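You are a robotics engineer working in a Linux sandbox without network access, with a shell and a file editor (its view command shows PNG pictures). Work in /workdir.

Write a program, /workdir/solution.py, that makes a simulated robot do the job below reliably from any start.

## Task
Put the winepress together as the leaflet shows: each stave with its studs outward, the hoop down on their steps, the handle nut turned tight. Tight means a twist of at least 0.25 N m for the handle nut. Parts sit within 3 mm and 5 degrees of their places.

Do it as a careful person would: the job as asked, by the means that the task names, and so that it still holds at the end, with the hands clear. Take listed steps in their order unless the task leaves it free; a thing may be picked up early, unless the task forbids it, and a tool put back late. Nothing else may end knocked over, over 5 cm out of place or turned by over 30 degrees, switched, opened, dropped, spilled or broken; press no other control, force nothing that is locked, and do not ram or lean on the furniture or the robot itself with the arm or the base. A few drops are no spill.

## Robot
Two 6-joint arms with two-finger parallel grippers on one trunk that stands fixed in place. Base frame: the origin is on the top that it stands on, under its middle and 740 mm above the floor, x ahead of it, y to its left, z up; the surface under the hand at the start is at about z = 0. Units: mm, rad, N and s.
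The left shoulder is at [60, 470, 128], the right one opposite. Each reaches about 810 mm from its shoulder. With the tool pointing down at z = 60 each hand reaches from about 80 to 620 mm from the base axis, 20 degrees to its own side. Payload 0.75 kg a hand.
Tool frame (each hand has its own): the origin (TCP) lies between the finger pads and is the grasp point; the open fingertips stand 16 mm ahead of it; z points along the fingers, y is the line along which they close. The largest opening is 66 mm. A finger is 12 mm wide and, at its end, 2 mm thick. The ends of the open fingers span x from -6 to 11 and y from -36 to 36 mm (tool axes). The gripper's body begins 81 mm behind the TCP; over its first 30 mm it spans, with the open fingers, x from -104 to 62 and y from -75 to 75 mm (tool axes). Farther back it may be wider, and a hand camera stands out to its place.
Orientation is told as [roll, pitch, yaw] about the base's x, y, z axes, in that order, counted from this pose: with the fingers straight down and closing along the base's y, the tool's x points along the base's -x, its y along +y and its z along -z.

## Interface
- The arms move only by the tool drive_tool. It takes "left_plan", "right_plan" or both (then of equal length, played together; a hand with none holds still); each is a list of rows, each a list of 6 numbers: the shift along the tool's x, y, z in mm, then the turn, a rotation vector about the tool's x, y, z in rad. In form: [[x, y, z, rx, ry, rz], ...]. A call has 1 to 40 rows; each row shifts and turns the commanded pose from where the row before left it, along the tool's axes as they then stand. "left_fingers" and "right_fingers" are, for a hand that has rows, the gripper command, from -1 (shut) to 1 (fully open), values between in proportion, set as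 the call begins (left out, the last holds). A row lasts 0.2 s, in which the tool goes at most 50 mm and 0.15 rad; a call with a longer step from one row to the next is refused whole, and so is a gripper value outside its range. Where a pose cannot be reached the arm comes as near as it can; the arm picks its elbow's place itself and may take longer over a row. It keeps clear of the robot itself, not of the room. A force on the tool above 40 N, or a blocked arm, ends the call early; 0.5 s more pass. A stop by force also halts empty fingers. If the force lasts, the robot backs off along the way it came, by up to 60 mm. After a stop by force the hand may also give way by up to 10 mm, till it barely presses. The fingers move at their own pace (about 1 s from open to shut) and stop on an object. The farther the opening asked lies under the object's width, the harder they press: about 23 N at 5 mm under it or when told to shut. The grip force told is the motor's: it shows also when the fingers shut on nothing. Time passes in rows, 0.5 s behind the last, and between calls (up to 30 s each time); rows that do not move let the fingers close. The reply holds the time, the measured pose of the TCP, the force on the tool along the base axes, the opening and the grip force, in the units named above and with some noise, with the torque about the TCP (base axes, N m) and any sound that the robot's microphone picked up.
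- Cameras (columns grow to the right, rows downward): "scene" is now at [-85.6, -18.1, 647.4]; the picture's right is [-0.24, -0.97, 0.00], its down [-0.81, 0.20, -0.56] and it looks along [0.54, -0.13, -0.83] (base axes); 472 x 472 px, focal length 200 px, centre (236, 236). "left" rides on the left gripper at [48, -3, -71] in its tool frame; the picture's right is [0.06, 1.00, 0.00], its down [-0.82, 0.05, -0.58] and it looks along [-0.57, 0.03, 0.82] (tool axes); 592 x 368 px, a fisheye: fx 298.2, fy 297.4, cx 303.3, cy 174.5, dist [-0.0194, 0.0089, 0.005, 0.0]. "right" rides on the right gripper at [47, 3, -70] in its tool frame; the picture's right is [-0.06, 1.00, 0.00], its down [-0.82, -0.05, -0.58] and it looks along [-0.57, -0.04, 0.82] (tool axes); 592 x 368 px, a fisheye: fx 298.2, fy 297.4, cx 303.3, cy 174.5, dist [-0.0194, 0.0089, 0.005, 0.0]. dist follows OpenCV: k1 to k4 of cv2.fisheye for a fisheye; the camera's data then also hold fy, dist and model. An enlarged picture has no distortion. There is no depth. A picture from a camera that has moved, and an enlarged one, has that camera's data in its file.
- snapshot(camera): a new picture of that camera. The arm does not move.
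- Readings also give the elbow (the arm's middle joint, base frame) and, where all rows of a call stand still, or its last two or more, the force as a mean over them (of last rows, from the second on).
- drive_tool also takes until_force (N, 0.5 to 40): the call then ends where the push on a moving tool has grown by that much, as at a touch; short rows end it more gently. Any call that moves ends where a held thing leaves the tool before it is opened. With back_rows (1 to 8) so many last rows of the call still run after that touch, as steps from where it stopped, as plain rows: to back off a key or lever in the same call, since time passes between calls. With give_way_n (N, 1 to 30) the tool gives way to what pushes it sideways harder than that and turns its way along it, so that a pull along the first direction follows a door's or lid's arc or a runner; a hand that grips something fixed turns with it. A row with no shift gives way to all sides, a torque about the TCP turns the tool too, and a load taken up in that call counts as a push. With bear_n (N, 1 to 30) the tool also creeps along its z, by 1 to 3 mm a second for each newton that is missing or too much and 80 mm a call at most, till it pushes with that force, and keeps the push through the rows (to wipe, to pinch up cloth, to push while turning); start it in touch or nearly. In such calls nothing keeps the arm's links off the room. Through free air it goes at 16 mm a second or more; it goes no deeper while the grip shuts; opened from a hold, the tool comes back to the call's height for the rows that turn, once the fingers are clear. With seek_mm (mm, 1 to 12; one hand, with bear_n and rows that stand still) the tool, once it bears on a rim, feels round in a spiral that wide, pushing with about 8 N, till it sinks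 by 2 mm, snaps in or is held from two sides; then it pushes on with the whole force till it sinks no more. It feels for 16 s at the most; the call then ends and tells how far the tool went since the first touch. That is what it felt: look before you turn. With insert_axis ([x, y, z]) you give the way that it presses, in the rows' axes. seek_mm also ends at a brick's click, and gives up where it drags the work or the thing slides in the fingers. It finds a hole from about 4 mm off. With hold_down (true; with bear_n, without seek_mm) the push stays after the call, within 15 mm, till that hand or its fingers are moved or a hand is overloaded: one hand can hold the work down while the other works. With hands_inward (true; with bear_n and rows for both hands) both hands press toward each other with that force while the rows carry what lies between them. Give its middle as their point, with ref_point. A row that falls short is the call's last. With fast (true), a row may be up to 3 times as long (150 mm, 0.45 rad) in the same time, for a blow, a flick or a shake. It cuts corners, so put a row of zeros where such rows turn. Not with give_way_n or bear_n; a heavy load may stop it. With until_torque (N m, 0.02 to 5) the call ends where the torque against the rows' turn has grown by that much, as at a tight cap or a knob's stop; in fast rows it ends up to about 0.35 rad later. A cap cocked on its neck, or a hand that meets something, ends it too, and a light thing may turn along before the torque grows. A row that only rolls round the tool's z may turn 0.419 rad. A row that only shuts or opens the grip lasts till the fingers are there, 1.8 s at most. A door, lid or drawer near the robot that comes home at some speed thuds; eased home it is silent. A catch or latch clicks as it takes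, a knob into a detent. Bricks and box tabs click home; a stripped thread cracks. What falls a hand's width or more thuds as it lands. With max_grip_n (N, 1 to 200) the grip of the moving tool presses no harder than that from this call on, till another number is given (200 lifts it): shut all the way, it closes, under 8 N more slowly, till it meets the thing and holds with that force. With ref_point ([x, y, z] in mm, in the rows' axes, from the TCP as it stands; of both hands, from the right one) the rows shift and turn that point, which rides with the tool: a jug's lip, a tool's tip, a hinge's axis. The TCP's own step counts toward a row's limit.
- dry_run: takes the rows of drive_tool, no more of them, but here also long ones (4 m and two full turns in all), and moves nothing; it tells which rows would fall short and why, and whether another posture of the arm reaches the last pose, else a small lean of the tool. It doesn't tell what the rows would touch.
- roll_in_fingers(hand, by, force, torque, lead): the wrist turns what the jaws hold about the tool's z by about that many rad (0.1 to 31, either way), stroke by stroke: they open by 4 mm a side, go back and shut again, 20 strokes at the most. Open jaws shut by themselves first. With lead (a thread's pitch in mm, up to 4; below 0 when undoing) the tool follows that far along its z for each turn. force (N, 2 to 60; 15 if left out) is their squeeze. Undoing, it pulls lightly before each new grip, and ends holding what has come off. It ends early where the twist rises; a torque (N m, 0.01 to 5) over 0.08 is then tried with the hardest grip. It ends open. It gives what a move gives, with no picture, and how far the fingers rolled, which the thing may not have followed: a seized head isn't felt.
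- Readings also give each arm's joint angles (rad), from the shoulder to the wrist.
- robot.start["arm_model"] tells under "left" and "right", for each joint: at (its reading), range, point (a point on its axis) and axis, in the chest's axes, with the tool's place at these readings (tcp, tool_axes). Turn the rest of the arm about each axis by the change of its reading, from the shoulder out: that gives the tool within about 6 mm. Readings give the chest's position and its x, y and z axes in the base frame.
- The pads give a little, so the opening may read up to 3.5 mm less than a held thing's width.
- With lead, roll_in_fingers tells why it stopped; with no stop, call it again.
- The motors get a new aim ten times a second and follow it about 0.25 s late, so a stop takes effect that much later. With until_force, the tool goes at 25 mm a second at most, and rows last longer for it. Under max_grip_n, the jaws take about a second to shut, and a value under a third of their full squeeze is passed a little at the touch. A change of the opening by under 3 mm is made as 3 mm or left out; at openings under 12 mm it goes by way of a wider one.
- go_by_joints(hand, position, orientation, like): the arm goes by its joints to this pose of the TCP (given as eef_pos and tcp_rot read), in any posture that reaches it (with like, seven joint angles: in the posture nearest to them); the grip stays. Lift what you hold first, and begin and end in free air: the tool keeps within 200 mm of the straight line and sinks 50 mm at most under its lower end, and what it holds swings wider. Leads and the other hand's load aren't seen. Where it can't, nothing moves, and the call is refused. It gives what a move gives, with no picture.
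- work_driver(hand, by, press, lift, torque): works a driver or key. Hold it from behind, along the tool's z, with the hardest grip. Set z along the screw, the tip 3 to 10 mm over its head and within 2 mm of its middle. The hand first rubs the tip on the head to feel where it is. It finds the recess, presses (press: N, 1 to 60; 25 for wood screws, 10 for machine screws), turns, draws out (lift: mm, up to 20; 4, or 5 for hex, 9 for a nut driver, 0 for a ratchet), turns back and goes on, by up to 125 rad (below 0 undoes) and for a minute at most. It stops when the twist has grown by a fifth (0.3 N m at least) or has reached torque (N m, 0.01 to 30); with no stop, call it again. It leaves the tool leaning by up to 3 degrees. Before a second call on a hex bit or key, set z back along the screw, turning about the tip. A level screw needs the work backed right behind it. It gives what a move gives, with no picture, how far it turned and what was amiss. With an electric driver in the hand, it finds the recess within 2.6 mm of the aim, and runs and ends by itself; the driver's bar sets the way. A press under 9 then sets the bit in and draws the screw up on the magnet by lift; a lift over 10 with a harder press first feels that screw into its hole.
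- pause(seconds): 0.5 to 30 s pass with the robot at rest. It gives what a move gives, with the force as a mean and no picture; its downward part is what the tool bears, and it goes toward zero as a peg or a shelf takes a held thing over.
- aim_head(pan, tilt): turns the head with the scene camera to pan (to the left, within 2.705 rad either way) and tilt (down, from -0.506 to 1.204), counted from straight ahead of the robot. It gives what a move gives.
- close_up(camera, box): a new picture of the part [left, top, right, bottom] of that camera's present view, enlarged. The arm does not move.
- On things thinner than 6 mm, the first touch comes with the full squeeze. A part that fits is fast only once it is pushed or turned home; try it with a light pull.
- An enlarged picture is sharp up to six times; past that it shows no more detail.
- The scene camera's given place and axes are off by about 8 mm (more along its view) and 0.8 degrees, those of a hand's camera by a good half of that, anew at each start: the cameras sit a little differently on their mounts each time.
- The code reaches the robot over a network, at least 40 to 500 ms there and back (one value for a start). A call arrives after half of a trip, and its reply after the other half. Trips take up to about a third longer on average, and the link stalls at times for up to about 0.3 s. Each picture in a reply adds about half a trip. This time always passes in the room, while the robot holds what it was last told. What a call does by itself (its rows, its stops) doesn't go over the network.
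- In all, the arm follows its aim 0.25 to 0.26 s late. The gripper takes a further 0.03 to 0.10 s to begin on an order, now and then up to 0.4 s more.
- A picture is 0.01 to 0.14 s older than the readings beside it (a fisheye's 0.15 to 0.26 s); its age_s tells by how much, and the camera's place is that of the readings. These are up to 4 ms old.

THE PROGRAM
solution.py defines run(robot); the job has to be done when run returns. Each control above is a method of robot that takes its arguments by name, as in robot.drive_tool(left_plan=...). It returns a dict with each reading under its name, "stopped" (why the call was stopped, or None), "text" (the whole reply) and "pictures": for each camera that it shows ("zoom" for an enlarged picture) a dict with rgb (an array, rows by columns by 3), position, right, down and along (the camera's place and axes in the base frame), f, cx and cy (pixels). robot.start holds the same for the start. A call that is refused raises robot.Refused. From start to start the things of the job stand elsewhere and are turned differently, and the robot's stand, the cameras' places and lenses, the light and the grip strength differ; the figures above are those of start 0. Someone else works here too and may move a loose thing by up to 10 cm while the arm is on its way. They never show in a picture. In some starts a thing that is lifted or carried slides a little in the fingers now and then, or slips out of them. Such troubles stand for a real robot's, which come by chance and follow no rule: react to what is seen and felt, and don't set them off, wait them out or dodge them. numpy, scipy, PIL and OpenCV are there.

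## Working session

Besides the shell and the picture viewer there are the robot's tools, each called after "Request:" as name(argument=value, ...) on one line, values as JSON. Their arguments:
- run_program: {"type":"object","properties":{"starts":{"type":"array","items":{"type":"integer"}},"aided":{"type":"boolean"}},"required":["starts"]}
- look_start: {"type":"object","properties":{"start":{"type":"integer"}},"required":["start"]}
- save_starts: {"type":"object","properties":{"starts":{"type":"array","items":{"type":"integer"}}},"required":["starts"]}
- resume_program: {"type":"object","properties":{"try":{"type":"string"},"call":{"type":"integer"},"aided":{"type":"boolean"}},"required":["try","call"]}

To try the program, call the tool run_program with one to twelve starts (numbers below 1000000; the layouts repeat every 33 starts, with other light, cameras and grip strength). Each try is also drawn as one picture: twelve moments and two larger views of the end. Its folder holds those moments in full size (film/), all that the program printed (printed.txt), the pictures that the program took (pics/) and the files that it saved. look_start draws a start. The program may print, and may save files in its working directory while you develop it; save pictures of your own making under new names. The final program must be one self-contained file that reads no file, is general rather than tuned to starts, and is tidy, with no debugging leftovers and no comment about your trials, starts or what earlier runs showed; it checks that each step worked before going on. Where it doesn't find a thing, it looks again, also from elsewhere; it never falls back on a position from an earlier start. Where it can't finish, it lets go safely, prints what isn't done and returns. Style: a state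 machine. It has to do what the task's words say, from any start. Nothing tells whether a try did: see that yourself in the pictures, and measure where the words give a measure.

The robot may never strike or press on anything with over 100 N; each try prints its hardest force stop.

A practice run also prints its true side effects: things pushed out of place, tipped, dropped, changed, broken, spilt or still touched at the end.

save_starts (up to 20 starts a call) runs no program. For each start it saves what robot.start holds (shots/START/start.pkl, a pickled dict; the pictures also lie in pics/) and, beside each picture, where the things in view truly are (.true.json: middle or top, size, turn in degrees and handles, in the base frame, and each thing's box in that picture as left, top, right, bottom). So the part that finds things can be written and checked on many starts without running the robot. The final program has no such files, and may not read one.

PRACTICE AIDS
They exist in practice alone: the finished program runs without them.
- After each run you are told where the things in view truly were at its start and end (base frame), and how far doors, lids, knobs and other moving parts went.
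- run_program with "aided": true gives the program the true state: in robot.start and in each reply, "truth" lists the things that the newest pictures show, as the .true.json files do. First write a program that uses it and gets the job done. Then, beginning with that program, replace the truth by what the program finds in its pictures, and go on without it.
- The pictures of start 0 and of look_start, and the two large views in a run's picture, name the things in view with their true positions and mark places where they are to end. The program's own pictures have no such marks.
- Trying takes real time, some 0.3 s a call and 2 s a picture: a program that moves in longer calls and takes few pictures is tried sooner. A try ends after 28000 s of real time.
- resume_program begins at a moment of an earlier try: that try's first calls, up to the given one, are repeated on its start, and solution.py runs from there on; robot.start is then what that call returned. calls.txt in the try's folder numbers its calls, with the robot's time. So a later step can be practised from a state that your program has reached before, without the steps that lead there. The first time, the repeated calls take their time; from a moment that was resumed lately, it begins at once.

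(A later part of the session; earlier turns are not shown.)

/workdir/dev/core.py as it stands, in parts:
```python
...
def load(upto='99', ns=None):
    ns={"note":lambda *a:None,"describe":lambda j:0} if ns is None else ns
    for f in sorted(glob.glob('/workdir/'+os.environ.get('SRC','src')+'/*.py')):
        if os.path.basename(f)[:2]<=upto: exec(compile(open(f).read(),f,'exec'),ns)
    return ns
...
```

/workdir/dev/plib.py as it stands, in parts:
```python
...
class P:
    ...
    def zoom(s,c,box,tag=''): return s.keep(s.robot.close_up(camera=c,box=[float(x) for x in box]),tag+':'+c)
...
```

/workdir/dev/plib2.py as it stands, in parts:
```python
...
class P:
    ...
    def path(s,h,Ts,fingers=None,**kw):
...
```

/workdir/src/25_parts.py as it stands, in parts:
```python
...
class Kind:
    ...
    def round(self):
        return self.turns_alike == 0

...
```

Request:
run_program(starts=[148,149,150,151,152,153,166,167,169,173,175,177])

```text
start 148: the program ran to its end; ended at 1315 s after 724 calls; force stops 0; side effects: none; picture: runs/042_start148/film.png
truly, at the start (base frame, mm): press pan middle [215.0, 7.0, 100.0], turned 93.0 degrees; stave middle [251.0, 385.0, 62.0], turned -74.0 degrees; stave middle [264.0, 339.0, 62.0], turned -74.0 degrees; stave middle [277.0, 293.0, 62.0], turned -74.0 degrees; stave middle [291.0, 247.0, 62.0], turned -74.0 degrees; stave middle [304.0, 200.0, 62.0], turned -74.0 degrees; stave middle [203.0, 371.0, 62.0], turned -74.0 degrees; stave middle [216.0, 325.0, 62.0], turned -74.0 degrees; stave middle [229.0, 279.0, 62.0], turned -74.0 degrees; stave middle [243.0, 233.0, 62.0], turned -74.0 degrees; stave middle [256.0, 187.0, 62.0], turned -74.0 degrees; hoop middle [364.0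, -202.0, 9.0], turned -94.0 degrees; drain disc middle [202.0, -182.0, 11.0], turned -87.0 degrees; pressing plate middle [36.0, -299.0, 15.0], turned -117.0 degrees; spacer block middle [294.0, -411.0, 15.0], turned -110.0 degrees; spacer block middle [412.0, -13.0, 15.0], turned 27.0 degrees
truly, at the end (base frame, mm): press pan middle [215.0, 7.0, 100.0], turned 93.0 degrees; stave middle [147.0, 23.0, 118.0], turned -104.0 degrees; stave middle [174.0, -46.0, 118.0], turned -33.0 degrees; stave middle [212.0, -56.0, 118.0], turned 3.0 degrees; stave middle [248.0, -42.0, 118.0], turned 39.0 degrees; stave middle [269.0, -9.0, 118.0], turned 75.0 degrees; stave middle [168.0, 55.0, 118.0], turned -141.0 degrees; stave middle [204.0, 69.0, 118.0], turned -177.0 degrees; stave middle [242.0, 60.0, 118.0], turned 148.0 degrees; stave middle [266.0, 30.0, 118.0], turned 111.0 degrees; stave middle [149.0, -16.0, 118.0], turned -69.0 degrees; hoop middle [208.0, 7.0, 161.0], turned -136.0 degrees; drain disc middle [208.0, 6.0, 73.0], turned 0.0 degrees; pressing plate middle [208.0, 7.0, 99.0], turned 90.0 degrees; spacer block middle [209.0, 6.0, 159.0], turned -130.0 degrees; spacer block middle [207.0, 7.0, 129.0], turned 55.0 degrees
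approach: the hoop is not where it was
carry: the hoop is not to be seen in the hand
carry: the hoop has slipped out of the fingers
The winepress is together and its nut is tight.

start 149: the program ran to its end; ended at 1765 s after 871 calls; force stops 0; side effects: none; picture: runs/042_start149/film.png
truly, at the start (base frame, mm): press pan middle [347.0, -138.0, 100.0], turned -90.0 degrees; stave middle [334.0, 275.0, 62.0], turned -78.0 degrees; stave middle [344.0, 228.0, 62.0], turned -78.0 degrees; stave middle [354.0, 181.0, 62.0], turned -78.0 degrees; stave middle [364.0, 134.0, 62.0], turned -78.0 degrees; stave middle [373.0, 87.0, 62.0], turned -78.0 degrees; stave middle [285.0, 265.0, 62.0], turned -78.0 degrees; stave middle [295.0, 218.0, 62.0], turned -78.0 degrees; stave middle [305.0, 171.0, 62.0], turned -78.0 degrees; stave middle [315.0, 124.0, 62.0], turned -78.0 degrees; stave middle [324.0, 77.0, 62.0], turned -78.0 degrees; hoop middle [338.0, -374.0, 9.0], turned -95.0 degrees; drain disc middle [97.0, -230.0, 11.0], turned 147.0 degrees; pressing plate middle [532.0, -579.0, 15.0], turned -93.0 degrees; spacer block middle [298.0, -557.0, 15.0], turned -43.0 degrees; spacer block middle [468.0, -378.0, 15.0], turned 156.0 degrees
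truly, at the end (base frame, mm): press pan middle [347.0, -138.0, 100.0], turned -90.0 degrees; stave middle [414.0, -157.0, 118.0], turned 72.0 degrees; stave middle [391.0, -189.0, 118.0], turned 36.0 degrees; stave middle [353.0, -75.0, 118.0], turned -180.0 degrees; stave middle [316.0, -87.0, 118.0], turned -144.0 degrees; stave middle [293.0, -119.0, 118.0], turned -108.0 degrees; stave middle [414.0, -119.0, 118.0], turned 108.0 degrees; stave middle [354.0, -201.0, 118.0], turned 0.0 degrees; stave middle [317.0, -189.0, 118.0], turned -36.0 degrees; stave middle [294.0, -158.0, 118.0], turned -72.0 degrees; stave middle [390.0, -87.0, 118.0], turned 144.0 degrees; hoop middle [354.0, -138.0, 161.0], turned -73.0 degrees; drain disc middle [353.0, -138.0, 73.0], turned 112.0 degrees; pressing plate middle [354.0, -137.0, 99.0], turned -33.0 degrees; spacer block middle [354.0, -138.0, 159.0], turned 25.0 degrees; spacer block middle [354.0, -138.0, 129.0], turned -168.0 degrees
The winepress is together and its nut is tight.

start 150: the program ran to its end; ended at 1604 s after 741 calls; force stops 0; side effects: none; picture: runs/042_start150/film.png
truly, at the start (base frame, mm): press pan middle [296.0, 63.0, 100.0], turned -96.0 degrees; stave middle [403.0, 436.0, 62.0], turned -107.0 degrees; stave middle [389.0, 390.0, 62.0], turned -107.0 degrees; stave middle [375.0, 344.0, 62.0], turned -107.0 degrees; stave middle [360.0, 298.0, 62.0], turned -107.0 degrees; stave middle [346.0, 253.0, 62.0], turned -107.0 degrees; stave middle [356.0, 451.0, 62.0], turned -107.0 degrees; stave middle [341.0, 405.0, 62.0], turned -107.0 degrees; stave middle [327.0, 359.0, 62.0], turned -107.0 degrees; stave middle [313.0, 313.0, 62.0], turned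 -107.0 degrees; stave middle [298.0, 268.0, 62.0], turned -107.0 degrees; hoop middle [409.0, -179.0, 9.0], turned -81.0 degrees; drain disc middle [228.0, -129.0, 11.0], turned 108.0 degrees; pressing plate middle [97.0, -279.0, 15.0], turned -156.0 degrees; spacer block middle [537.0, -291.0, 15.0], turned -171.0 degrees; spacer block middle [390.0, -384.0, 15.0], turned 83.0 degrees
truly, at the end (base frame, mm): press pan middle [296.0, 63.0, 100.0], turned -96.0 degrees; stave middle [361.0, 36.0, 118.0], turned 66.0 degrees; stave middle [334.0, 8.0, 118.0], turned 30.0 degrees; stave middle [296.0, 0.0, 118.0], turned -6.0 degrees; stave middle [261.0, 16.0, 118.0], turned -42.0 degrees; stave middle [242.0, 50.0, 118.0], turned -78.0 degrees; stave middle [365.0, 75.0, 118.0], turned 101.0 degrees; stave middle [346.0, 109.0, 118.0], turned 138.0 degrees; stave middle [310.0, 125.0, 118.0], turned 174.0 degrees; stave middle [272.0, 118.0, 118.0], turned -150.0 degrees; stave middle [246.0, 89.0, 118.0], turned -114.0 degrees; hoop middle [303.0, 64.0, 161.0], turned 33.0 degrees; drain disc middle [303.0, 63.0, 73.0], turned 161.0 degrees; pressing plate middle [304.0, 63.0, 99.0], turned 28.0 degrees; spacer block middle [303.0, 63.0, 129.0], turned -45.0 degrees; spacer block middle [303.0, 63.0, 159.0], turned -34.0 degrees
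approach: the thrust washer is not where it was
The winepress is together and its nut is tight.

start 151: the program ran to its end; ended at 1399 s after 787 calls; force stops 0; side effects: none; picture: runs/042_start151/film.png
truly, at the start (base frame, mm): press pan middle [260.0, -35.0, 100.0], turned -79.0 degrees; stave middle [395.0, 321.0, 62.0], turned -90.0 degrees; stave middle [395.0, 273.0, 62.0], turned -90.0 degrees; stave middle [395.0, 225.0, 62.0], turned -90.0 degrees; stave middle [395.0, 177.0, 62.0], turned -90.0 degrees; stave middle [395.0, 129.0, 62.0], turned -90.0 degrees; stave middle [345.0, 321.0, 62.0], turned -90.0 degrees; stave middle [345.0, 273.0, 62.0], turned -90.0 degrees; stave middle [345.0, 225.0, 62.0], turned -90.0 degrees; stave middle [345.0, 177.0, 62.0], turned -90.0 degrees; stave middle [345.0, 129.0, 62.0], turned -90.0 degrees; hoop middle [413.0, -245.0, 9.0], turned -92.0 degrees; drain disc middle [165.0, -276.0, 11.0], turned -166.0 degrees; pressing plate middle [248.0, -503.0, 15.0], turned 173.0 degrees; spacer block middle [376.0, -495.0, 15.0], turned -17.0 degrees; spacer block middle [454.0, -378.0, 15.0], turned 48.0 degrees
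truly, at the end (base frame, mm): press pan middle [260.0, -35.0, 100.0], turned -79.0 degrees; stave middle [330.0, -42.0, 118.0], turned 83.0 degrees; stave middle [313.0, -77.0, 118.0], turned 47.0 degrees; stave middle [279.0, -95.0, 118.0], turned 11.0 degrees; stave middle [241.0, -91.0, 118.0], turned -26.0 degrees; stave middle [212.0, -64.0, 118.0], turned -61.0 degrees; stave middle [321.0, -4.0, 118.0], turned 119.0 degrees; stave middle [294.0, 23.0, 118.0], turned 155.0 degrees; stave middle [255.0, 28.0, 118.0], turned -169.0 degrees; stave middle [221.0, 9.0, 118.0], turned -133.0 degrees; stave middle [205.0, -26.0, 118.0], turned -97.0 degrees; hoop middle [267.0, -34.0, 161.0], turned -33.0 degrees; drain disc middle [267.0, -35.0, 73.0], turned 110.0 degrees; pressing plate middle [267.0, -34.0, 99.0], turned 116.0 degrees; spacer block middle [267.0, -35.0, 159.0], turned -29.0 degrees; spacer block middle [267.0, -34.0, 129.0], turned 36.0 degrees
carry: the right arm was stopped: stopped in row 28 (right hand): the held thing left the tool; the commanded pose is now the measured one
grasp: the left arm was stopped: stopped in row 7 (left hand): the held thing left the tool; the commanded pose is now the measured one
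The winepress is together and its nut is tight.

start 152: the program ran to its end; ended at 1579 s after 751 calls; force stops 0; side effects: none; picture: runs/042_start152/film.png
truly, at the start (base frame, mm): press pan middle [238.0, 30.0, 100.0], turned -91.0 degrees; stave middle [337.0, 379.0, 62.0], turned -94.0 degrees; stave middle [334.0, 331.0, 62.0], turned -94.0 degrees; stave middle [331.0, 283.0, 62.0], turned -94.0 degrees; stave middle [328.0, 235.0, 62.0], turned -94.0 degrees; stave middle [325.0, 187.0, 62.0], turned -94.0 degrees; stave middle [287.0, 382.0, 62.0], turned -94.0 degrees; stave middle [284.0, 334.0, 62.0], turned -94.0 degrees; stave middle [281.0, 286.0, 62.0], turned -94.0 degrees; stave middle [278.0, 238.0, 62.0], turned -94.0 degrees; stave middle [275.0, 190.0, 62.0], turned -94.0 degrees; hoop middle [366.0, -198.0, 9.0], turned -78.0 degrees; drain disc middle [186.0, -156.0, 11.0], turned -169.0 degrees; pressing plate middle [140.0, -317.0, 15.0], turned 149.0 degrees; spacer block middle [541.0, -332.0, 15.0], turned 17.0 degrees; spacer block middle [373.0, -388.0, 15.0], turned -16.0 degrees
truly, at the end (base frame, mm): press pan middle [238.0, 30.0, 100.0], turned -91.0 degrees; stave middle [304.0, 10.0, 118.0], turned 71.0 degrees; stave middle [281.0, -22.0, 118.0], turned 35.0 degrees; stave middle [244.0, -33.0, 118.0], turned -1.0 degrees; stave middle [207.0, -20.0, 118.0], turned -37.0 degrees; stave middle [185.0, 12.0, 118.0], turned -73.0 degrees; stave middle [305.0, 48.0, 118.0], turned 107.0 degrees; stave middle [283.0, 80.0, 118.0], turned 143.0 degrees; stave middle [246.0, 93.0, 118.0], turned 179.0 degrees; stave middle [209.0, 81.0, 118.0], turned -145.0 degrees; stave middle [186.0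, 50.0, 118.0], turned -109.0 degrees; hoop middle [246.0, 31.0, 161.0], turned 15.0 degrees; drain disc middle [246.0, 30.0, 73.0], turned 141.0 degrees; pressing plate middle [245.0, 30.0, 99.0], turned 28.0 degrees; spacer block middle [246.0, 31.0, 129.0], turned 19.0 degrees; spacer block middle [245.0, 30.0, 159.0], turned 115.0 degrees
approach: the spacer block is not where it was
check: the stave does not sit right
thread: the handle nut has not taken the thread
The winepress is together and its nut is tight.

start 153: the program ran to its end; ended at 1489 s after 767 calls; force stops 0; side effects: none; picture: runs/042_start153/film.png
truly, at the start (base frame, mm): press pan middle [284.0, -38.0, 100.0], turned 94.0 degrees; stave middle [411.0, 359.0, 62.0], turned -72.0 degrees; stave middle [427.0, 313.0, 62.0], turned -72.0 degrees; stave middle [442.0, 268.0, 62.0], turned -72.0 degrees; stave middle [457.0, 222.0, 62.0], turned -72.0 degrees; stave middle [472.0, 177.0, 62.0], turned -72.0 degrees; stave middle [364.0, 343.0, 62.0], turned -72.0 degrees; stave middle [379.0, 297.0, 62.0], turned -72.0 degrees; stave middle [394.0, 252.0, 62.0], turned -72.0 degrees; stave middle [410.0, 206.0, 62.0], turned -72.0 degrees; stave middle [425.0, 161.0, 62.0], turned -72.0 degrees; hoop middle [420.0, -265.0, 9.0], turned -90.0 degrees; drain disc middle [265.0, -218.0, 11.0], turned 4.0 degrees; pressing plate middle [132.0, -309.0, 15.0], turned 13.0 degrees; spacer block middle [386.0, -413.0, 15.0], turned 0.0 degrees; spacer block middle [594.0, -281.0, 15.0], turned 119.0 degrees
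truly, at the end (base frame, mm): press pan middle [284.0, -38.0, 100.0], turned 94.0 degrees; stave middle [217.0, -24.0, 118.0], turned -104.0 degrees; stave middle [237.0, 10.0, 118.0], turned -140.0 degrees; stave middle [273.0, 24.0, 118.0], turned -176.0 degrees; stave middle [283.0, -101.0, 118.0], turned 4.0 degrees; stave middle [318.0, -87.0, 118.0], turned 40.0 degrees; stave middle [219.0, -63.0, 118.0], turned -68.0 degrees; stave middle [245.0, -92.0, 118.0], turned -32.0 degrees; stave middle [311.0, 15.0, 118.0], turned 148.0 degrees; stave middle [336.0, -14.0, 118.0], turned 112.0 degrees; stave middle [338.0, -53.0, 118.0], turned 76.0 degrees; hoop middle [278.0, -39.0, 161.0], turned -40.0 degrees; drain disc middle [277.0, -39.0, 73.0], turned 92.0 degrees; pressing plate middle [278.0, -39.0, 99.0], turned 87.0 degrees; spacer block middle [277.0, -38.0, 159.0], turned -20.0 degrees; spacer block middle [278.0, -39.0, 129.0], turned 160.0 degrees
approach: the pressing plate is not where it was
The winepress is together and its nut is tight.

start 166: the program ran to its end; ended at 1323 s after 759 calls; force stops 0; side effects: none; picture: runs/042_start166/film.png
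truly, at the start (base frame, mm): press pan middle [354.0, 15.0, 100.0], turned -96.0 degrees; stave middle [429.0, 380.0, 62.0], turned -82.0 degrees; stave middle [436.0, 332.0, 62.0], turned -82.0 degrees; stave middle [443.0, 285.0, 62.0], turned -82.0 degrees; stave middle [449.0, 237.0, 62.0], turned -82.0 degrees; stave middle [456.0, 190.0, 62.0], turned -82.0 degrees; stave middle [379.0, 373.0, 62.0], turned -82.0 degrees; stave middle [386.0, 325.0, 62.0], turned -82.0 degrees; stave middle [393.0, 278.0, 62.0], turned -82.0 degrees; stave middle [400.0, 230.0, 62.0], turned -82.0 degrees; stave middle [407.0, 183.0, 62.0], turned -82.0 degrees; hoop middle [426.0, -184.0, 9.0], turned -88.0 degrees; drain disc middle [152.0, -114.0, 11.0], turned 168.0 degrees; pressing plate middle [187.0, -326.0, 15.0], turned -28.0 degrees; spacer block middle [414.0, -364.0, 15.0], turned 13.0 degrees; spacer block middle [523.0, -314.0, 15.0], turned -158.0 degrees
truly, at the end (base frame, mm): press pan middle [354.0, 15.0, 100.0], turned -96.0 degrees; stave middle [418.0, -11.0, 118.0], turned 66.0 degrees; stave middle [392.0, -40.0, 118.0], turned 30.0 degrees; stave middle [355.0, -48.0, 118.0], turned -6.0 degrees; stave middle [319.0, -33.0, 118.0], turned -41.0 degrees; stave middle [300.0, 1.0, 118.0], turned -77.0 degrees; stave middle [422.0, 28.0, 118.0], turned 102.0 degrees; stave middle [403.0, 62.0, 118.0], turned 138.0 degrees; stave middle [367.0, 77.0, 118.0], turned 175.0 degrees; stave middle [329.0, 69.0, 118.0], turned -149.0 degrees; stave middle [304.0, 40.0, 118.0], turned -114.0 degrees; hoop middle [362.0, 13.0, 161.0], turned -141.0 degrees; drain disc middle [362.0, 15.0, 73.0], turned -137.0 degrees; pressing plate middle [361.0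, 14.0, 99.0], turned 89.0 degrees; spacer block middle [361.0, 14.0, 159.0], turned 126.0 degrees; spacer block middle [361.0, 15.0, 129.0], turned -68.0 degrees
carry: the stave is not to be seen in the hand
The winepress is together and its nut is tight.

start 167: the program ran to its end; ended at 4524 s after 2258 calls; force stops 0; side effects: none; picture: runs/042_start167/film.png
truly, at the start (base frame, mm): press pan middle [200.0, -37.0, 100.0], turned -92.0 degrees; stave middle [343.0, 376.0, 62.0], turned -83.0 degrees; stave middle [349.0, 328.0, 62.0], turned -83.0 degrees; stave middle [356.0, 281.0, 62.0], turned -83.0 degrees; stave middle [362.0, 233.0, 62.0], turned -83.0 degrees; stave middle [368.0, 186.0, 62.0], turned -83.0 degrees; stave middle [294.0, 370.0, 62.0], turned -83.0 degrees; stave middle [300.0, 322.0, 62.0], turned -83.0 degrees; stave middle [306.0, 274.0, 62.0], turned -83.0 degrees; stave middle [312.0, 227.0, 62.0], turned -83.0 degrees; stave middle [318.0, 179.0, 62.0], turned -83.0 degrees; hoop middle [411.0, -299.0, 9.0], turned -93.0 degrees; drain disc middle [240.0, -234.0, 11.0], turned -93.0 degrees; pressing plate middle [241.0, -384.0, 15.0], turned 100.0 degrees; spacer block middle [292.0, -521.0, 15.0], turned 115.0 degrees; spacer block middle [654.0, -268.0, 15.0], turned 89.0 degrees
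truly, at the end (base frame, mm): press pan middle [200.0, -37.0, 100.0], turned -92.0 degrees; stave middle [343.0, 376.0, 62.0], turned -83.0 degrees; stave middle [349.0, 328.0, 62.0], turned -83.0 degrees; stave middle [356.0, 281.0, 62.0], turned -83.0 degrees; stave middle [362.0, 233.0, 62.0], turned -83.0 degrees; stave middle [368.0, 186.0, 62.0], turned -83.0 degrees; stave middle [294.0, 370.0, 62.0], turned -83.0 degrees; stave middle [300.0, 322.0, 62.0], turned -83.0 degrees; stave middle [306.0, 274.0, 62.0], turned -83.0 degrees; stave middle [312.0, 227.0, 62.0], turned -83.0 degrees; stave middle [318.0, 179.0, 62.0], turned -83.0 degrees; hoop middle [411.0, -299.0, 9.0], turned -93.0 degrees; drain disc middle [207.0, -38.0, 73.0], turned -71.0 degrees; pressing plate middle [206.0, -38.0, 99.0], turned 147.0 degrees; spacer block middle [207.0, -37.0, 129.0], turned -162.0 degrees; spacer block middle [654.0, -268.0, 15.0], turned 89.0 degrees
choose: no arm can take the spacer block to its place
choose: no arm can take the spacer block to its place
choose: no arm can take the spacer block to its place
choose: no arm can take the spacer block to its place
choose: no arm can take the spacer block to its place
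choose: no arm can take the spacer block to its place
choose: no arm can take the spacer block to its place
choose: no arm can take the spacer block to its place
choose: no arm can take the spacer block to its place
choose: no arm can take the spacer block to its place
choose: no arm can take the spacer block to its place
search: no spacer block is in sight
choose: no arm can take the spacer block to its place
search: no spacer block is in sight
Not done: 1 x spacer block not fitted, 10 x stave not fitted, 1 x hoop not fitted, 1 x thrust washer not fitted, 1 x handle nut not fitted, the handle nut not tight

start 169: the program ran to its end; ended at 1386 s after 747 calls; force stops 0; side effects: none; picture: runs/042_start169/film.png
truly, at the start (base frame, mm): press pan middle [333.0, 12.0, 100.0], turned -83.0 degrees; stave middle [454.0, 376.0, 62.0], turned -95.0 degrees; stave middle [450.0, 329.0, 62.0], turned -95.0 degrees; stave middle [446.0, 281.0, 62.0], turned -95.0 degrees; stave middle [442.0, 233.0, 62.0], turned -95.0 degrees; stave middle [438.0, 185.0, 62.0], turned -95.0 degrees; stave middle [405.0, 381.0, 62.0], turned -95.0 degrees; stave middle [401.0, 333.0, 62.0], turned -95.0 degrees; stave middle [397.0, 285.0, 62.0], turned -95.0 degrees; stave middle [393.0, 237.0, 62.0], turned -95.0 degrees; stave middle [389.0, 189.0, 62.0], turned -95.0 degrees; hoop middle [458.0, -279.0, 9.0], turned -6.0 degrees; drain disc middle [291.0, -207.0, 11.0], turned 3.0 degrees; pressing plate middle [287.0, -379.0, 15.0], turned 175.0 degrees; spacer block middle [125.0, -325.0, 15.0], turned -148.0 degrees; spacer block middle [483.0, -419.0, 15.0], turned -73.0 degrees
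truly, at the end (base frame, mm): press pan middle [333.0, 12.0, 100.0], turned -83.0 degrees; stave middle [402.0, 1.0, 118.0], turned 79.0 degrees; stave middle [383.0, -33.0, 118.0], turned 43.0 degrees; stave middle [348.0, -50.0, 118.0], turned 7.0 degrees; stave middle [310.0, -42.0, 118.0], turned -29.0 degrees; stave middle [284.0, -14.0, 118.0], turned -65.0 degrees; stave middle [397.0, 39.0, 118.0], turned 114.0 degrees; stave middle [371.0, 67.0, 118.0], turned 151.0 degrees; stave middle [333.0, 75.0, 118.0], turned -173.0 degrees; stave middle [298.0, 59.0, 118.0], turned -137.0 degrees; stave middle [279.0, 25.0, 118.0], turned -101.0 degrees; hoop middle [339.0, 13.0, 161.0], turned -48.0 degrees; drain disc middle [340.0, 12.0, 73.0], turned -62.0 degrees; pressing plate middle [341.0, 12.0, 99.0], turned 134.0 degrees; spacer block middle [341.0, 13.0, 159.0], turned 15.0 degrees; spacer block middle [341.0, 12.0, 129.0], turned -90.0 degrees
The winepress is together and its nut is tight.

start 173: the program ran to its end; ended at 1773 s after 922 calls; force stops 0; side effects: none; picture: runs/042_start173/film.png
truly, at the start (base frame, mm): press pan middle [367.0, 51.0, 100.0], turned 14.0 degrees; stave middle [328.0, 466.0, 62.0], turned -70.0 degrees; stave middle [344.0, 421.0, 62.0], turned -70.0 degrees; stave middle [361.0, 376.0, 62.0], turned -70.0 degrees; stave middle [377.0, 331.0, 62.0], turned -70.0 degrees; stave middle [393.0, 285.0, 62.0], turned -70.0 degrees; stave middle [281.0, 449.0, 62.0], turned -70.0 degrees; stave middle [297.0, 404.0, 62.0], turned -70.0 degrees; stave middle [314.0, 359.0, 62.0], turned -70.0 degrees; stave middle [330.0, 314.0, 62.0], turned -70.0 degrees; stave middle [346.0,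 268.0, 62.0], turned -70.0 degrees; hoop middle [387.0, -201.0, 9.0], turned -80.0 degrees; drain disc middle [143.0, 10.0, 11.0], turned -12.0 degrees; pressing plate middle [150.0, -233.0, 15.0], turned 10.0 degrees; spacer block middle [223.0, -364.0, 15.0], turned 64.0 degrees; spacer block middle [530.0, -187.0, 15.0], turned 165.0 degrees
truly, at the end (base frame, mm): press pan middle [367.0, 51.0, 100.0], turned 14.0 degrees; stave middle [369.0, 121.0, 118.0], turned 176.0 degrees; stave middle [405.0, 106.0, 118.0], turned 140.0 degrees; stave middle [399.0, 5.0, 118.0], turned 32.0 degrees; stave middle [324.0, 10.0, 118.0], turned -40.0 degrees; stave middle [304.0, 43.0, 118.0], turned -77.0 degrees; stave middle [332.0, 112.0, 118.0], turned -148.0 degrees; stave middle [307.0, 82.0, 118.0], turned -112.0 degrees; stave middle [361.0, -5.0, 118.0], turned -4.0 degrees; stave middle [423.0, 35.0, 118.0], turned 68.0 degrees; stave middle [426.0, 73.0, 118.0], turned 104.0 degrees; hoop middle [364.0, 58.0, 161.0], turned 25.0 degrees; drain disc middle [365.0, 59.0, 73.0], turned 57.0 degrees; pressing plate middle [364.0, 58.0, 99.0], turned -174.0 degrees; spacer block middle [365.0, 58.0, 159.0], turned -85.0 degrees; spacer block middle [365.0, 58.0, 129.0], turned 136.0 degrees
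grasp: the left arm was stopped: stopped in row 7 (left hand): the held thing left the tool; the commanded pose is now the measured one
check: the stave is not where it was left
choose: no arm can take the stave to its place
The winepress is together and its nut is tight.

start 175: the program ran to its end; ended at 1384 s after 712 calls; force stops 0; side effects: none; picture: runs/042_start175/film.png
truly, at the start (base frame, mm): press pan middle [205.0, -56.0, 100.0], turned -97.0 degrees; stave middle [433.0, 355.0, 62.0], turned -102.0 degrees; stave middle [423.0, 308.0, 62.0], turned -102.0 degrees; stave middle [414.0, 261.0, 62.0], turned -102.0 degrees; stave middle [404.0, 214.0, 62.0], turned -102.0 degrees; stave middle [394.0, 167.0, 62.0], turned -102.0 degrees; stave middle [384.0, 365.0, 62.0], turned -102.0 degrees; stave middle [375.0, 318.0, 62.0], turned -102.0 degrees; stave middle [365.0, 271.0, 62.0], turned -102.0 degrees; stave middle [355.0, 224.0, 62.0], turned -102.0 degrees; stave middle [345.0, 177.0, 62.0], turned -102.0 degrees; hoop middle [432.0, -258.0, 9.0], turned -89.0 degrees; drain disc middle [256.0, -263.0, 11.0], turned -72.0 degrees; pressing plate middle [263.0, -400.0, 15.0], turned -82.0 degrees; spacer block middle [566.0, -309.0, 15.0], turned 41.0 degrees; spacer block middle [477.0, -408.0, 15.0], turned 164.0 degrees
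truly, at the end (base frame, mm): press pan middle [205.0, -56.0, 100.0], turned -97.0 degrees; stave middle [269.0, -84.0, 118.0], turned 65.0 degrees; stave middle [242.0, -112.0, 118.0], turned 29.0 degrees; stave middle [204.0, -119.0, 118.0], turned -7.0 degrees; stave middle [169.0, -103.0, 118.0], turned -43.0 degrees; stave middle [150.0, -68.0, 118.0], turned -79.0 degrees; stave middle [274.0, -45.0, 118.0], turned 101.0 degrees; stave middle [255.0, -11.0, 118.0], turned 137.0 degrees; stave middle [220.0, 6.0, 118.0], turned 173.0 degrees; stave middle [182.0, -1.0, 118.0], turned -152.0 degrees; stave middle [155.0, -29.0, 118.0], turned -115.0 degrees; hoop middle [212.0, -57.0, 161.0], turned -45.0 degrees; drain disc middle [212.0, -57.0, 73.0], turned -54.0 degrees; pressing plate middle [211.0, -57.0, 99.0], turned -40.0 degrees; spacer block middle [213.0, -56.0, 129.0], turned 83.0 degrees; spacer block middle [211.0, -57.0, 159.0], turned -143.0 degrees
The winepress is together and its nut is tight.

start 177: the program ran to its end; ended at 1171 s after 647 calls; force stops 0; side effects: none; picture: runs/042_start177/film.png
truly, at the start (base frame, mm): press pan middle [215.0, 59.0, 100.0], turned 105.0 degrees; stave middle [395.0, 421.0, 62.0], turned -90.0 degrees; stave middle [395.0, 373.0, 62.0], turned -90.0 degrees; stave middle [395.0, 325.0, 62.0], turned -90.0 degrees; stave middle [395.0, 277.0, 62.0], turned -90.0 degrees; stave middle [395.0, 229.0, 62.0], turned -90.0 degrees; stave middle [345.0, 421.0, 62.0], turned -90.0 degrees; stave middle [345.0, 373.0, 62.0], turned -90.0 degrees; stave middle [345.0, 325.0, 62.0], turned -90.0 degrees; stave middle [345.0, 277.0, 62.0], turned -90.0 degrees; stave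 middle [345.0, 229.0, 62.0], turned -90.0 degrees; hoop middle [462.0, -181.0, 9.0], turned -77.0 degrees; drain disc middle [213.0, -164.0, 11.0], turned 4.0 degrees; pressing plate middle [143.0, -323.0, 15.0], turned -54.0 degrees; spacer block middle [326.0, -340.0, 15.0], turned -151.0 degrees; spacer block middle [441.0, -380.0, 15.0], turned -78.0 degrees
truly, at the end (base frame, mm): press pan middle [215.0, 59.0, 100.0], turned 105.0 degrees; stave middle [146.0, 61.0, 118.0], turned -93.0 degrees; stave middle [160.0, 97.0, 118.0], turned -129.0 degrees; stave middle [193.0, 118.0, 118.0], turned -165.0 degrees; stave middle [232.0, 116.0, 118.0], turned 159.0 degrees; stave middle [262.0, 91.0, 118.0], turned 123.0 degrees; stave middle [155.0, 23.0, 118.0], turned -57.0 degrees; stave middle [185.0, -2.0, 118.0], turned -21.0 degrees; stave middle [224.0, -4.0, 118.0], turned 15.0 degrees; stave middle [257.0, 17.0, 118.0], turned 51.0 degrees; stave middle [271.0, 53.0, 118.0], turned 87.0 degrees; hoop middle [208.0, 57.0, 161.0], turned 19.0 degrees; drain disc middle [209.0, 57.0, 73.0], turned 89.0 degrees; pressing plate middle [208.0, 57.0, 99.0], turned -173.0 degrees; spacer block middle [209.0, 57.0, 159.0], turned 175.0 degrees; spacer block middle [209.0, 57.0, 129.0], turned -88.0 degrees
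The winepress is together and its nut is tight.
```

```bash
cd /workdir; cat dev/ends.py; python dev/ends.py 042; ls runs/042_start167 runs/042_start167/film; ls runs/042_start167/pics | wc -l
```

```text
"""montage of the last scene close-up of each run"""
import sys,glob,os
from PIL import Image,ImageDraw
D=sorted(glob.glob(f'/workdir/runs/{sys.argv[1]}*')); W=290; cols=4
M=Image.new('RGB',(W*cols,W*((len(D)+cols-1)//cols)))
for i,d in enumerate(D):
    F=sorted(glob.glob(d+'/pics/*zoom.png'),key=lambda f:int(os.path.basename(f).split('_')[0]))
    im=Image.open(F[-1]).convert('RGB'); im.thumbnail((W,W)); ImageDraw.Draw(im).text((3,3),os.path.basename(d),fill=(255,255,0)); M.paste(im,(i%cols*W,i//cols*W))
M.save('/workdir/tmp/m.png')
runs/042_start167:
calls.txt
film
film.png
pics
printed.txt
solution.py

runs/042_start167/film:
00_0s.png
01_82s.png
02_175s.png
03_468s.png
04_812s.png
05_1117s.png
06_1538s.png
07_2105s.png
08_2728s.png
09_3374s.png
10_3939s.png
11_4524s.png
1434
```

View /workdir/runs/042_start167/film.png

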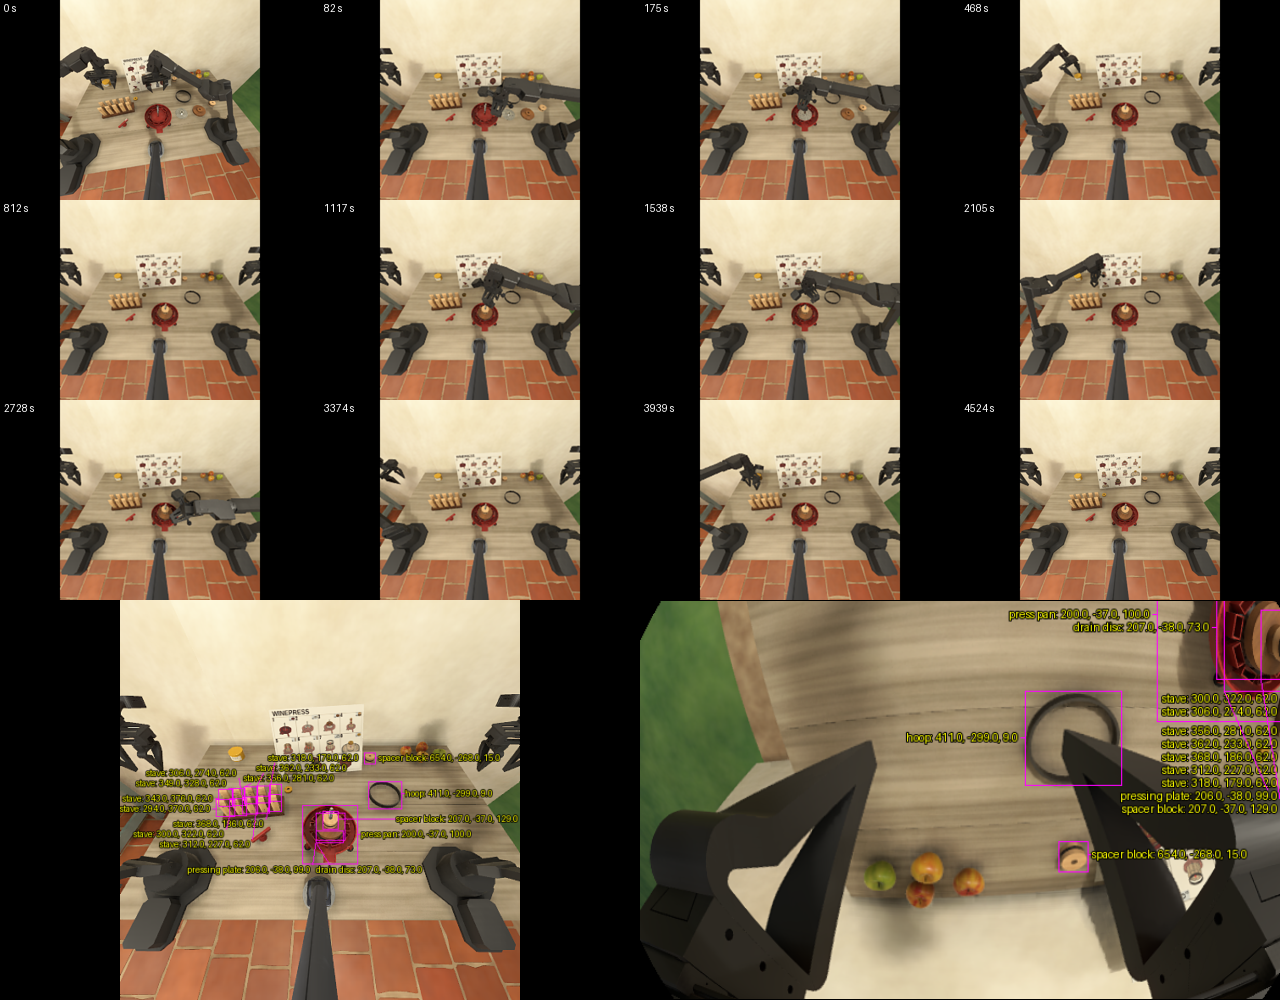

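View /workdir/tmp/m.png

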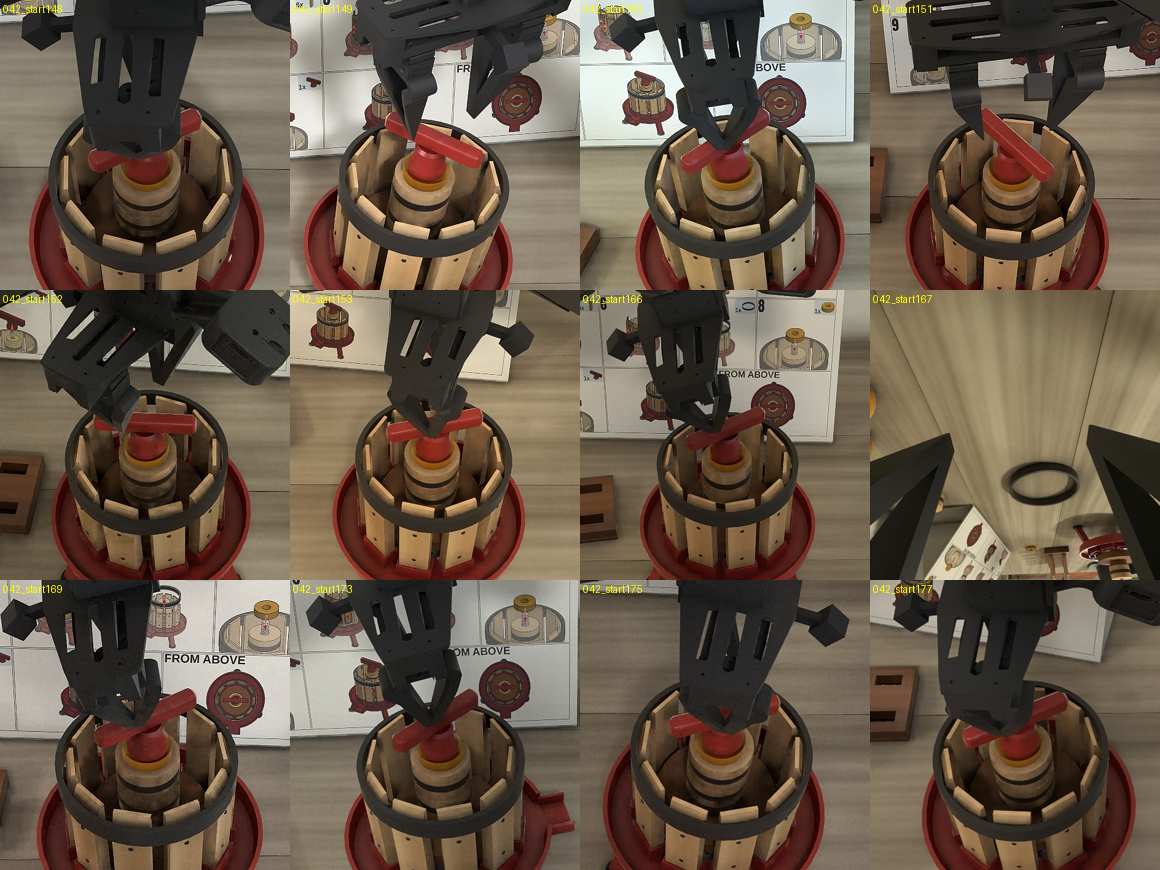

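```bash
cd /workdir; ls runs/042_start167/pics | grep -v json | head -70 | tr '\n' ' '; sed -n 150,215p runs/042_start167/calls.txt | cut -c1-110; cat dev/mont.py; cat dev/mock.py | head -60; cat dev/core.py | head -50
```

```text
000_left.png 000_right.png 000_scene.png 008_zoom.png 009_zoom.png 010_zoom.png 011_zoom.png 012_zoom.png 013_zoom.png 014_zoom.png 015_zoom.png 017_zoom.png 019_zoom.png 020_zoom.png 021_zoom.png 022_zoom.png 023_zoom.png 024_zoom.png 025_zoom.png 026_zoom.png 027_zoom.png 028_zoom.png 029_zoom.png 030_zoom.png 031_zoom.png 035_zoom.png 038_zoom.png 042_zoom.png 046_zoom.png 050_zoom.png 054_zoom.png 058_zoom.png 063_zoom.png 067_zoom.png 071_zoom.png 075_zoom.png 079_zoom.png 083_zoom.png 087_zoom.png 091_zoom.png 092_zoom.png 093_zoom.png 094_zoom.png 095_zoom.png 096_zoom.png 097_zoom.png 098_zoom.png 099_zoom.png 1001_zoom.png 1005_zoom.png 100_zoom.png 1010_zoom.png 1014_zoom.png 1018_zoom.png 1023_zoom.png 1027_zoom.png 102_zoom.png 1031_zoom.png 1035_zoom.png 103_zoom.png 1040_zoom.png 1044_zoom.png 1048_zoom.png 104_zoom.png 1052_zoom.png 1056_zoom.png 105_zoom.png 1060_zoom.png 1064_zoom.png 1068_zoom.png 150 216.8 s close_up
151 217.8 s dry_run
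152 218.9 s drive_tool
153 224.9 s drive_tool
154 226.1 s pause
155 226.2 s close_up
156 227.9 s drive_tool
157 229.7 s drive_tool
158 230.7 s drive_tool
159 231.8 s drive_tool
160 233.5 s drive_tool
161 235.6 s drive_tool
162 236.7 s pause
163 236.8 s close_up
164 243.6 s drive_tool
165 244.7 s pause
166 244.8 s close_up
167 245.0 s close_up
168 247.7 s drive_tool
169 249.5 s drive_tool
170 252.1 s drive_tool
171 255.3 s drive_tool
172 256.4 s drive_tool
173 258.0 s drive_tool
174 259.8 s drive_tool
175 260.9 s pause
176 261.1 s close_up
177 261.2 s close_up
178 267.2 s drive_tool
179 268.4 s pause
180 268.5 s close_up
181 268.6 s close_up
182 268.9 s close_up
183 272.9 s close_up
184 273.1 s close_up
185 273.3 s close_up
186 273.5 s close_up
187 274.3 s close_up
188 274.4 s close_up
189 274.7 s close_up
190 275.1 s close_up
191 275.4 s close_up
192 275.8 s close_up
193 276.1 s close_up
194 276.6 s dry_run
195 281.4 s drive_tool
196 282.6 s pause
197 282.7 s close_up
198 283.0 s dry_run
199 289.4 s drive_tool
200 290.6 s pause
201 290.7 s close_up
202 290.9 s dry_run
203 294.1 s drive_tool
204 295.2 s pause
205 295.4 s close_up
206 301.9 s dry_run
207 307.3 s drive_tool
208 310.2 s drive_tool
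209 311.3 s pause
210 311.4 s close_up
211 311.6 s dry_run
212 316.1 s drive_tool
213 317.2 s pause
214 317.3 s close_up
215 317.5 s dry_run
import sys
from PIL import Image, ImageDraw
def mont(files,out,cols=3,scale=1.0,label=True):
    ims=[Image.open(f).convert('RGB') for f in files]
    w=max(i.width for i in ims); h=max(i.height for i in ims)
    w=int(w*scale);h=int(h*scale)
    rows=(len(ims)+cols-1)//cols
    M=Image.new('RGB',(w*cols,h*rows))
    for k,i in enumerate(ims):
        i=i.resize((int(i.width*scale),int(i.height*scale)),Image.LANCZOS)
        if label: ImageDraw.Draw(i).text((3,3),'/'.join(files[k].split('/')[-3:]),fill=(255,255,0))
        M.paste(i,((k%cols)*w,(k//cols)*h))
    M.save(out)
if __name__=='__main__':
    mont(sys.argv[4:],sys.argv[1],int(sys.argv[2]),float(sys.argv[3]))
import sys,time; sys.path.insert(0,'/workdir/dev')
from core import *
globals().update(load(os.environ.get('UPTO','99')))
np.set_printoptions(precision=2,suppress=True,linewidth=170)
def truths(s):
    out=[]
    for f in glob.glob(f'/workdir/shots/{s}/**/*.true.json',recursive=True):
        d=json.load(open(f)); d=d if isinstance(d,list) else d.get('things',d)
        for t in d:
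            if not any(t['name']==u['name'] and t['centre']==u['centre'] for u in out): out.append(t)
    return out
def mock_room(s):
    st=pickle.load(open(f'/workdir/shots/{s}/start.pkl','rb'))
    class R: start=st
    room=Room(R); T=truths(s)
    t=[t for t in T if t['name']=='press pan'][0]; a=np.radians(t['yaw']-90)
    room.pan=Thing(PAN.shape,standing(np.r_[t['centre'][:2],0]-8.6*heading(a),a),PAN)
    room.furniture=[Thing(LEAFLET.shape,standing([max(520,room.pan.pose[0,3]+150),room.pan.pose[1,3],0]),LEAFLET)]
    S=[t for t in T if t['name']=='stave']
    for t in S: room.loose.append(Thing(STAVE.shape,standing(np.r_[t['centre'][:2],6],np.radians(t['yaw']-90)),STAVE))
    if len(S)==10: room.furniture.append(Thing(RACK.shape,standing(np.mean([t['centre'] for t in S],0)*[1,1,0],np.radians(S[0]['yaw']-90)),RACK))
    for k in STOCK:
        room.loose+=[Thing(k.shape,standing(np.r_[t['centre'][:2],0]),k) for t in T if t['name']==k.name]
    return room
import glob, json, pickle, os, sys
from PIL import Image
def load(upto='99', ns=None):
    ns={"note":lambda *a:None,"describe":lambda j:0} if ns is None else ns
    for f in sorted(glob.glob('/workdir/'+os.environ.get('SRC','src')+'/*.py')):
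        if os.path.basename(f)[:2]<=upto: exec(compile(open(f).read(),f,'exec'),ns)
    return ns
import numpy as np, cv2
def pic(path):
    d=json.load(open(path[:-4]+'.json')); d={k:(np.array(v) if isinstance(v,list) else v) for k,v in d.items()}
    d['rgb']=np.array(Image.open(path).convert('RGB')); return d
def draw(view,sights,x,scale=2,gain=1.0):
    im=cv2.resize(np.clip(view.rgb*gain,0,255).astype(np.uint8),None,fx=scale,fy=scale,interpolation=cv2.INTER_CUBIC)
    for s in sights:
        if s.view is not view or not s.measured or not len(s.points): continue
        T=s.placing(x); u=(view.project(s.points@T[:3,:3].T+T[:3,3])+0.5)*scale-0.5
        hits=getattr(s,'hits',np.zeros(len(u)))
        if len(hits)!=len(u): hits=np.zeros(len(u))
        for p,h in zip(u,hits):
            cv2.circle(im,(int(round(p[0]*8)),int(round(p[1]*8))),8 if scale>=1.5 else 6,(0,255,0) if h>0.4 else (0,120,255),-1,cv2.LINE_AA,3)
    return im
def save(ims,out,cols=2):
    h=max(i.shape[0] for i in ims); w=max(i.shape[1] for i in ims); rows=(len(ims)+cols-1)//cols
    M=np.zeros((rows*h,cols*w,3),np.uint8)
    for k,i in enumerate(ims): M[k//cols*h:k//cols*h+i.shape[0],k%cols*w:k%cols*w+i.shape[1]]=i
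    Image.fromarray(M).save(out)
def plot(series,w=560,h=170,title=''):
    im=np.full((h,w,3),255,np.uint8); cols=[(220,0,0),(0,0,0),(0,0,255),(0,160,0),(200,120,0)]
    lo=min(min(s) for s in series); hi=max(max(s) for s in series)+1e-9; n=max(len(s) for s in series)
    for s,c in zip(series,cols):
        p=np.c_[np.arange(len(s))/max(n-1,1)*(w-1),(hi-np.array(s))/(hi-lo)*(h-8)+4]
        cv2.polylines(im,[(p*8).astype(np.int32)],False,c,1,cv2.LINE_AA,3)
    cv2.putText(im,f'{title} {lo:.1f}..{hi:.1f}',(3,12),0,.4,(0,100,0),1,cv2.LINE_AA); im[-1]=0; im[:,-1]=0
    return im
```

```bash
cd /workdir; d=runs/042_start167/pics; python dev/mont.py tmp/m.png 2 0.8 $d/197_zoom.png $d/201_zoom.png $d/205_zoom.png $d/189_zoom.png; grep -h 'spacer block middle' -r /dev/null; python - <<'EOF'
import json,glob
for s in (2,35,68):
    for f in glob.glob(f'/workdir/shots/{s}/**/*scene.true.json',recursive=True):
        d=json.load(open(f)); d=d if isinstance(d,list) else d.get('things',d)
        print(s,[(t['name'],t['centre']) for t in d if t['name']!='stave'])
EOF
ls shots | tr '\n' ' '; grep -E ' plan ' runs/032_start68/log.txt | head -5
```

```text
2 [('press pan', [200.0, -37.0, 100.0]), ('hoop', [411.0, -299.0, 9.0]), ('drain disc', [240.0, -234.0, 11.0]), ('pressing plate', [241.0, -384.0, 15.0]), ('spacer block', [292.0, -521.0, 15.0]), ('spacer block', [654.0, -268.0, 15.0])]
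0 1 10 11 12 13 14 15 16 17 18 19 2 20 21 22 23 24 25 26 27 28 29 3 30 31 32 4 5 6 7 8 9 Traceback (most recent call last):
  File "/workdir/dev/mont.py", line 15, in <module>
    mont(sys.argv[4:],sys.argv[1],int(sys.argv[2]),float(sys.argv[3]))
    ~~~~^^^^^^^^^^^^^^^^^^^^^^^^^^^^^^^^^^^^^^^^^^^^^^^^^^^^^^^^^^^^^^
  File "/workdir/dev/mont.py", line 4, in mont
    ims=[Image.open(f).convert('RGB') for f in files]
         ~~~~~~~~~~^^^
    fp = builtins.open(filename, "rb")
FileNotFoundError: [Errno 2] No such file or directory: 'runs/042_start167/pics/197_zoom.png'
grep: runs/032_start68/log.txt: No such file or directory
```

```bash
cd /workdir; d=runs/042_start167/pics; python dev/mont.py tmp/m.png 2 0.8 $d/198_zoom.png $d/202_zoom.png $d/206_zoom.png $d/190_zoom.png || ls $d | grep -E '^(19|20)[0-9]_.*png'
```

```text
191_zoom.png
195_zoom.png
196_zoom.png
206_zoom.png
207_zoom.pngTraceback (most recent call last):
  File "/workdir/dev/mont.py", line 15, in <module>
    mont(sys.argv[4:],sys.argv[1],int(sys.argv[2]),float(sys.argv[3]))
    ~~~~^^^^^^^^^^^^^^^^^^^^^^^^^^^^^^^^^^^^^^^^^^^^^^^^^^^^^^^^^^^^^^
  File "/workdir/dev/mont.py", line 4, in mont
    ims=[Image.open(f).convert('RGB') for f in files]
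         ~~~~~~~~~~^^^
    fp = builtins.open(filename, "rb")
FileNotFoundError: [Errno 2] No such file or directory: 'runs/042_start167/pics/198_zoom.png'
```

```bash
cd /workdir; d=runs/042_start167/pics; ls $d | grep png | sort -n | sed -n '68,110p' | tr '\n' ' '; python - <<'EOF'
import json,glob,os,numpy as np
for f in sorted(glob.glob('/workdir/runs/042_start167/pics/*zoom.json'),key=lambda f:int(os.path.basename(f).split('_')[0]))[68:125]:
    d=json.load(open(f)); p=np.array(d['position'])
    if p[2]<600: print(os.path.basename(f),p.round(),np.round(d['along'],2))
EOF
```

```text
165_zoom.png 166_zoom.png 176_zoom.png 177_zoom.png 183_zoom.png 191_zoom.png 195_zoom.png 196_zoom.png 206_zoom.png 207_zoom.png 210_zoom.png 211_zoom.png 212_zoom.png 213_zoom.png 215_zoom.png 216_zoom.png 217_zoom.png 218_zoom.png 219_zoom.png 220_zoom.png 221_zoom.png 222_zoom.png 223_zoom.png 224_zoom.png 228_zoom.png 233_zoom.png 237_zoom.png 243_zoom.png 247_zoom.png 252_zoom.png 256_zoom.png 260_zoom.png 265_zoom.png 270_zoom.png 275_zoom.png 279_zoom.png 285_zoom.png 289_zoom.png 293_zoom.png 298_zoom.png 302_zoom.png 306_zoom.png 311_zoom.png 183_zoom.json [ 252. -504.  143.] [ 0.56 -0.21 -0.8 ]
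191_zoom.json [ 246. -504.  132.] [ 0.55 -0.21 -0.81]
195_zoom.json [178. -72. 316.] [ 0.25  0.55 -0.8 ]
206_zoom.json [180. -75. 259.] [ 0.26  0.56 -0.79]
228_zoom.json [149. -92. 324.] [ 0.26  0.36 -0.9 ]
233_zoom.json [361. -46. 258.] [-0.82  0.12 -0.55]
237_zoom.json [ 284. -218.  295.] [-0.32  0.79 -0.52]
243_zoom.json [265. 301. 264.] [ 0.4  -0.21 -0.89]
247_zoom.json [438. 494. 272.] [-0.35 -0.74 -0.57]
252_zoom.json [231.  88. 237.] [ 0.38  0.71 -0.6 ]
256_zoom.json [336. 353. 263.] [ 0.4  -0.2  -0.89]
260_zoom.json [411.  83. 271.] [-0.02  0.8  -0.6 ]
265_zoom.json [513. 543. 274.] [-0.36 -0.73 -0.58]
270_zoom.json [ 277. -108.  256.] [-0.15  0.45 -0.88]
275_zoom.json [  70. -130.  237.] [ 0.72  0.35 -0.59]
279_zoom.json [140.  40. 280.] [ 0.47 -0.37 -0.8 ]
285_zoom.json [125. 470. 260.] [ 0.45  0.02 -0.89]
289_zoom.json [185. 606. 241.] [ 0.06 -0.64 -0.77]
293_zoom.json [200. 329. 283.] [-0.03  0.62 -0.79]
298_zoom.json [386. 474. 265.] [ 0.45  0.02 -0.89]
302_zoom.json [566. 307. 236.] [-0.42  0.68 -0.6 ]
306_zoom.json [442. 691. 237.] [ 0.07 -0.82 -0.57]
311_zoom.json [150. 293. 265.] [ 0.24 -0.39 -0.89]
315_zoom.json [368. 352. 235.] [-0.67 -0.47 -0.57]
319_zoom.json [ 15. 126. 237.] [ 0.68  0.42 -0.6 ]
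323_zoom.json [388. 265. 263.] [ 0.4  -0.2  -0.89]
328_zoom.json [551. 426. 236.] [-0.36 -0.74 -0.57]
332_zoom.json [358.  55. 239.] [ 0.39  0.7  -0.6 ]
336_zoom.json [184.  65. 264.] [ 0.02 -0.45 -0.89]
341_zoom.json [398. 133. 275.] [-0.68 -0.47 -0.56]
345_zoom.json [ 89. -72. 240.] [ 0.53  0.33 -0.78]
359_zoom.json [ 172. -115.  317.] [ 0.26  0.36 -0.9 ]
363_zoom.json [384. -76. 262.] [-0.82  0.13 -0.56]
368_zoom.json [165.  48. 302.] [ 0.21 -0.56 -0.8 ]
```

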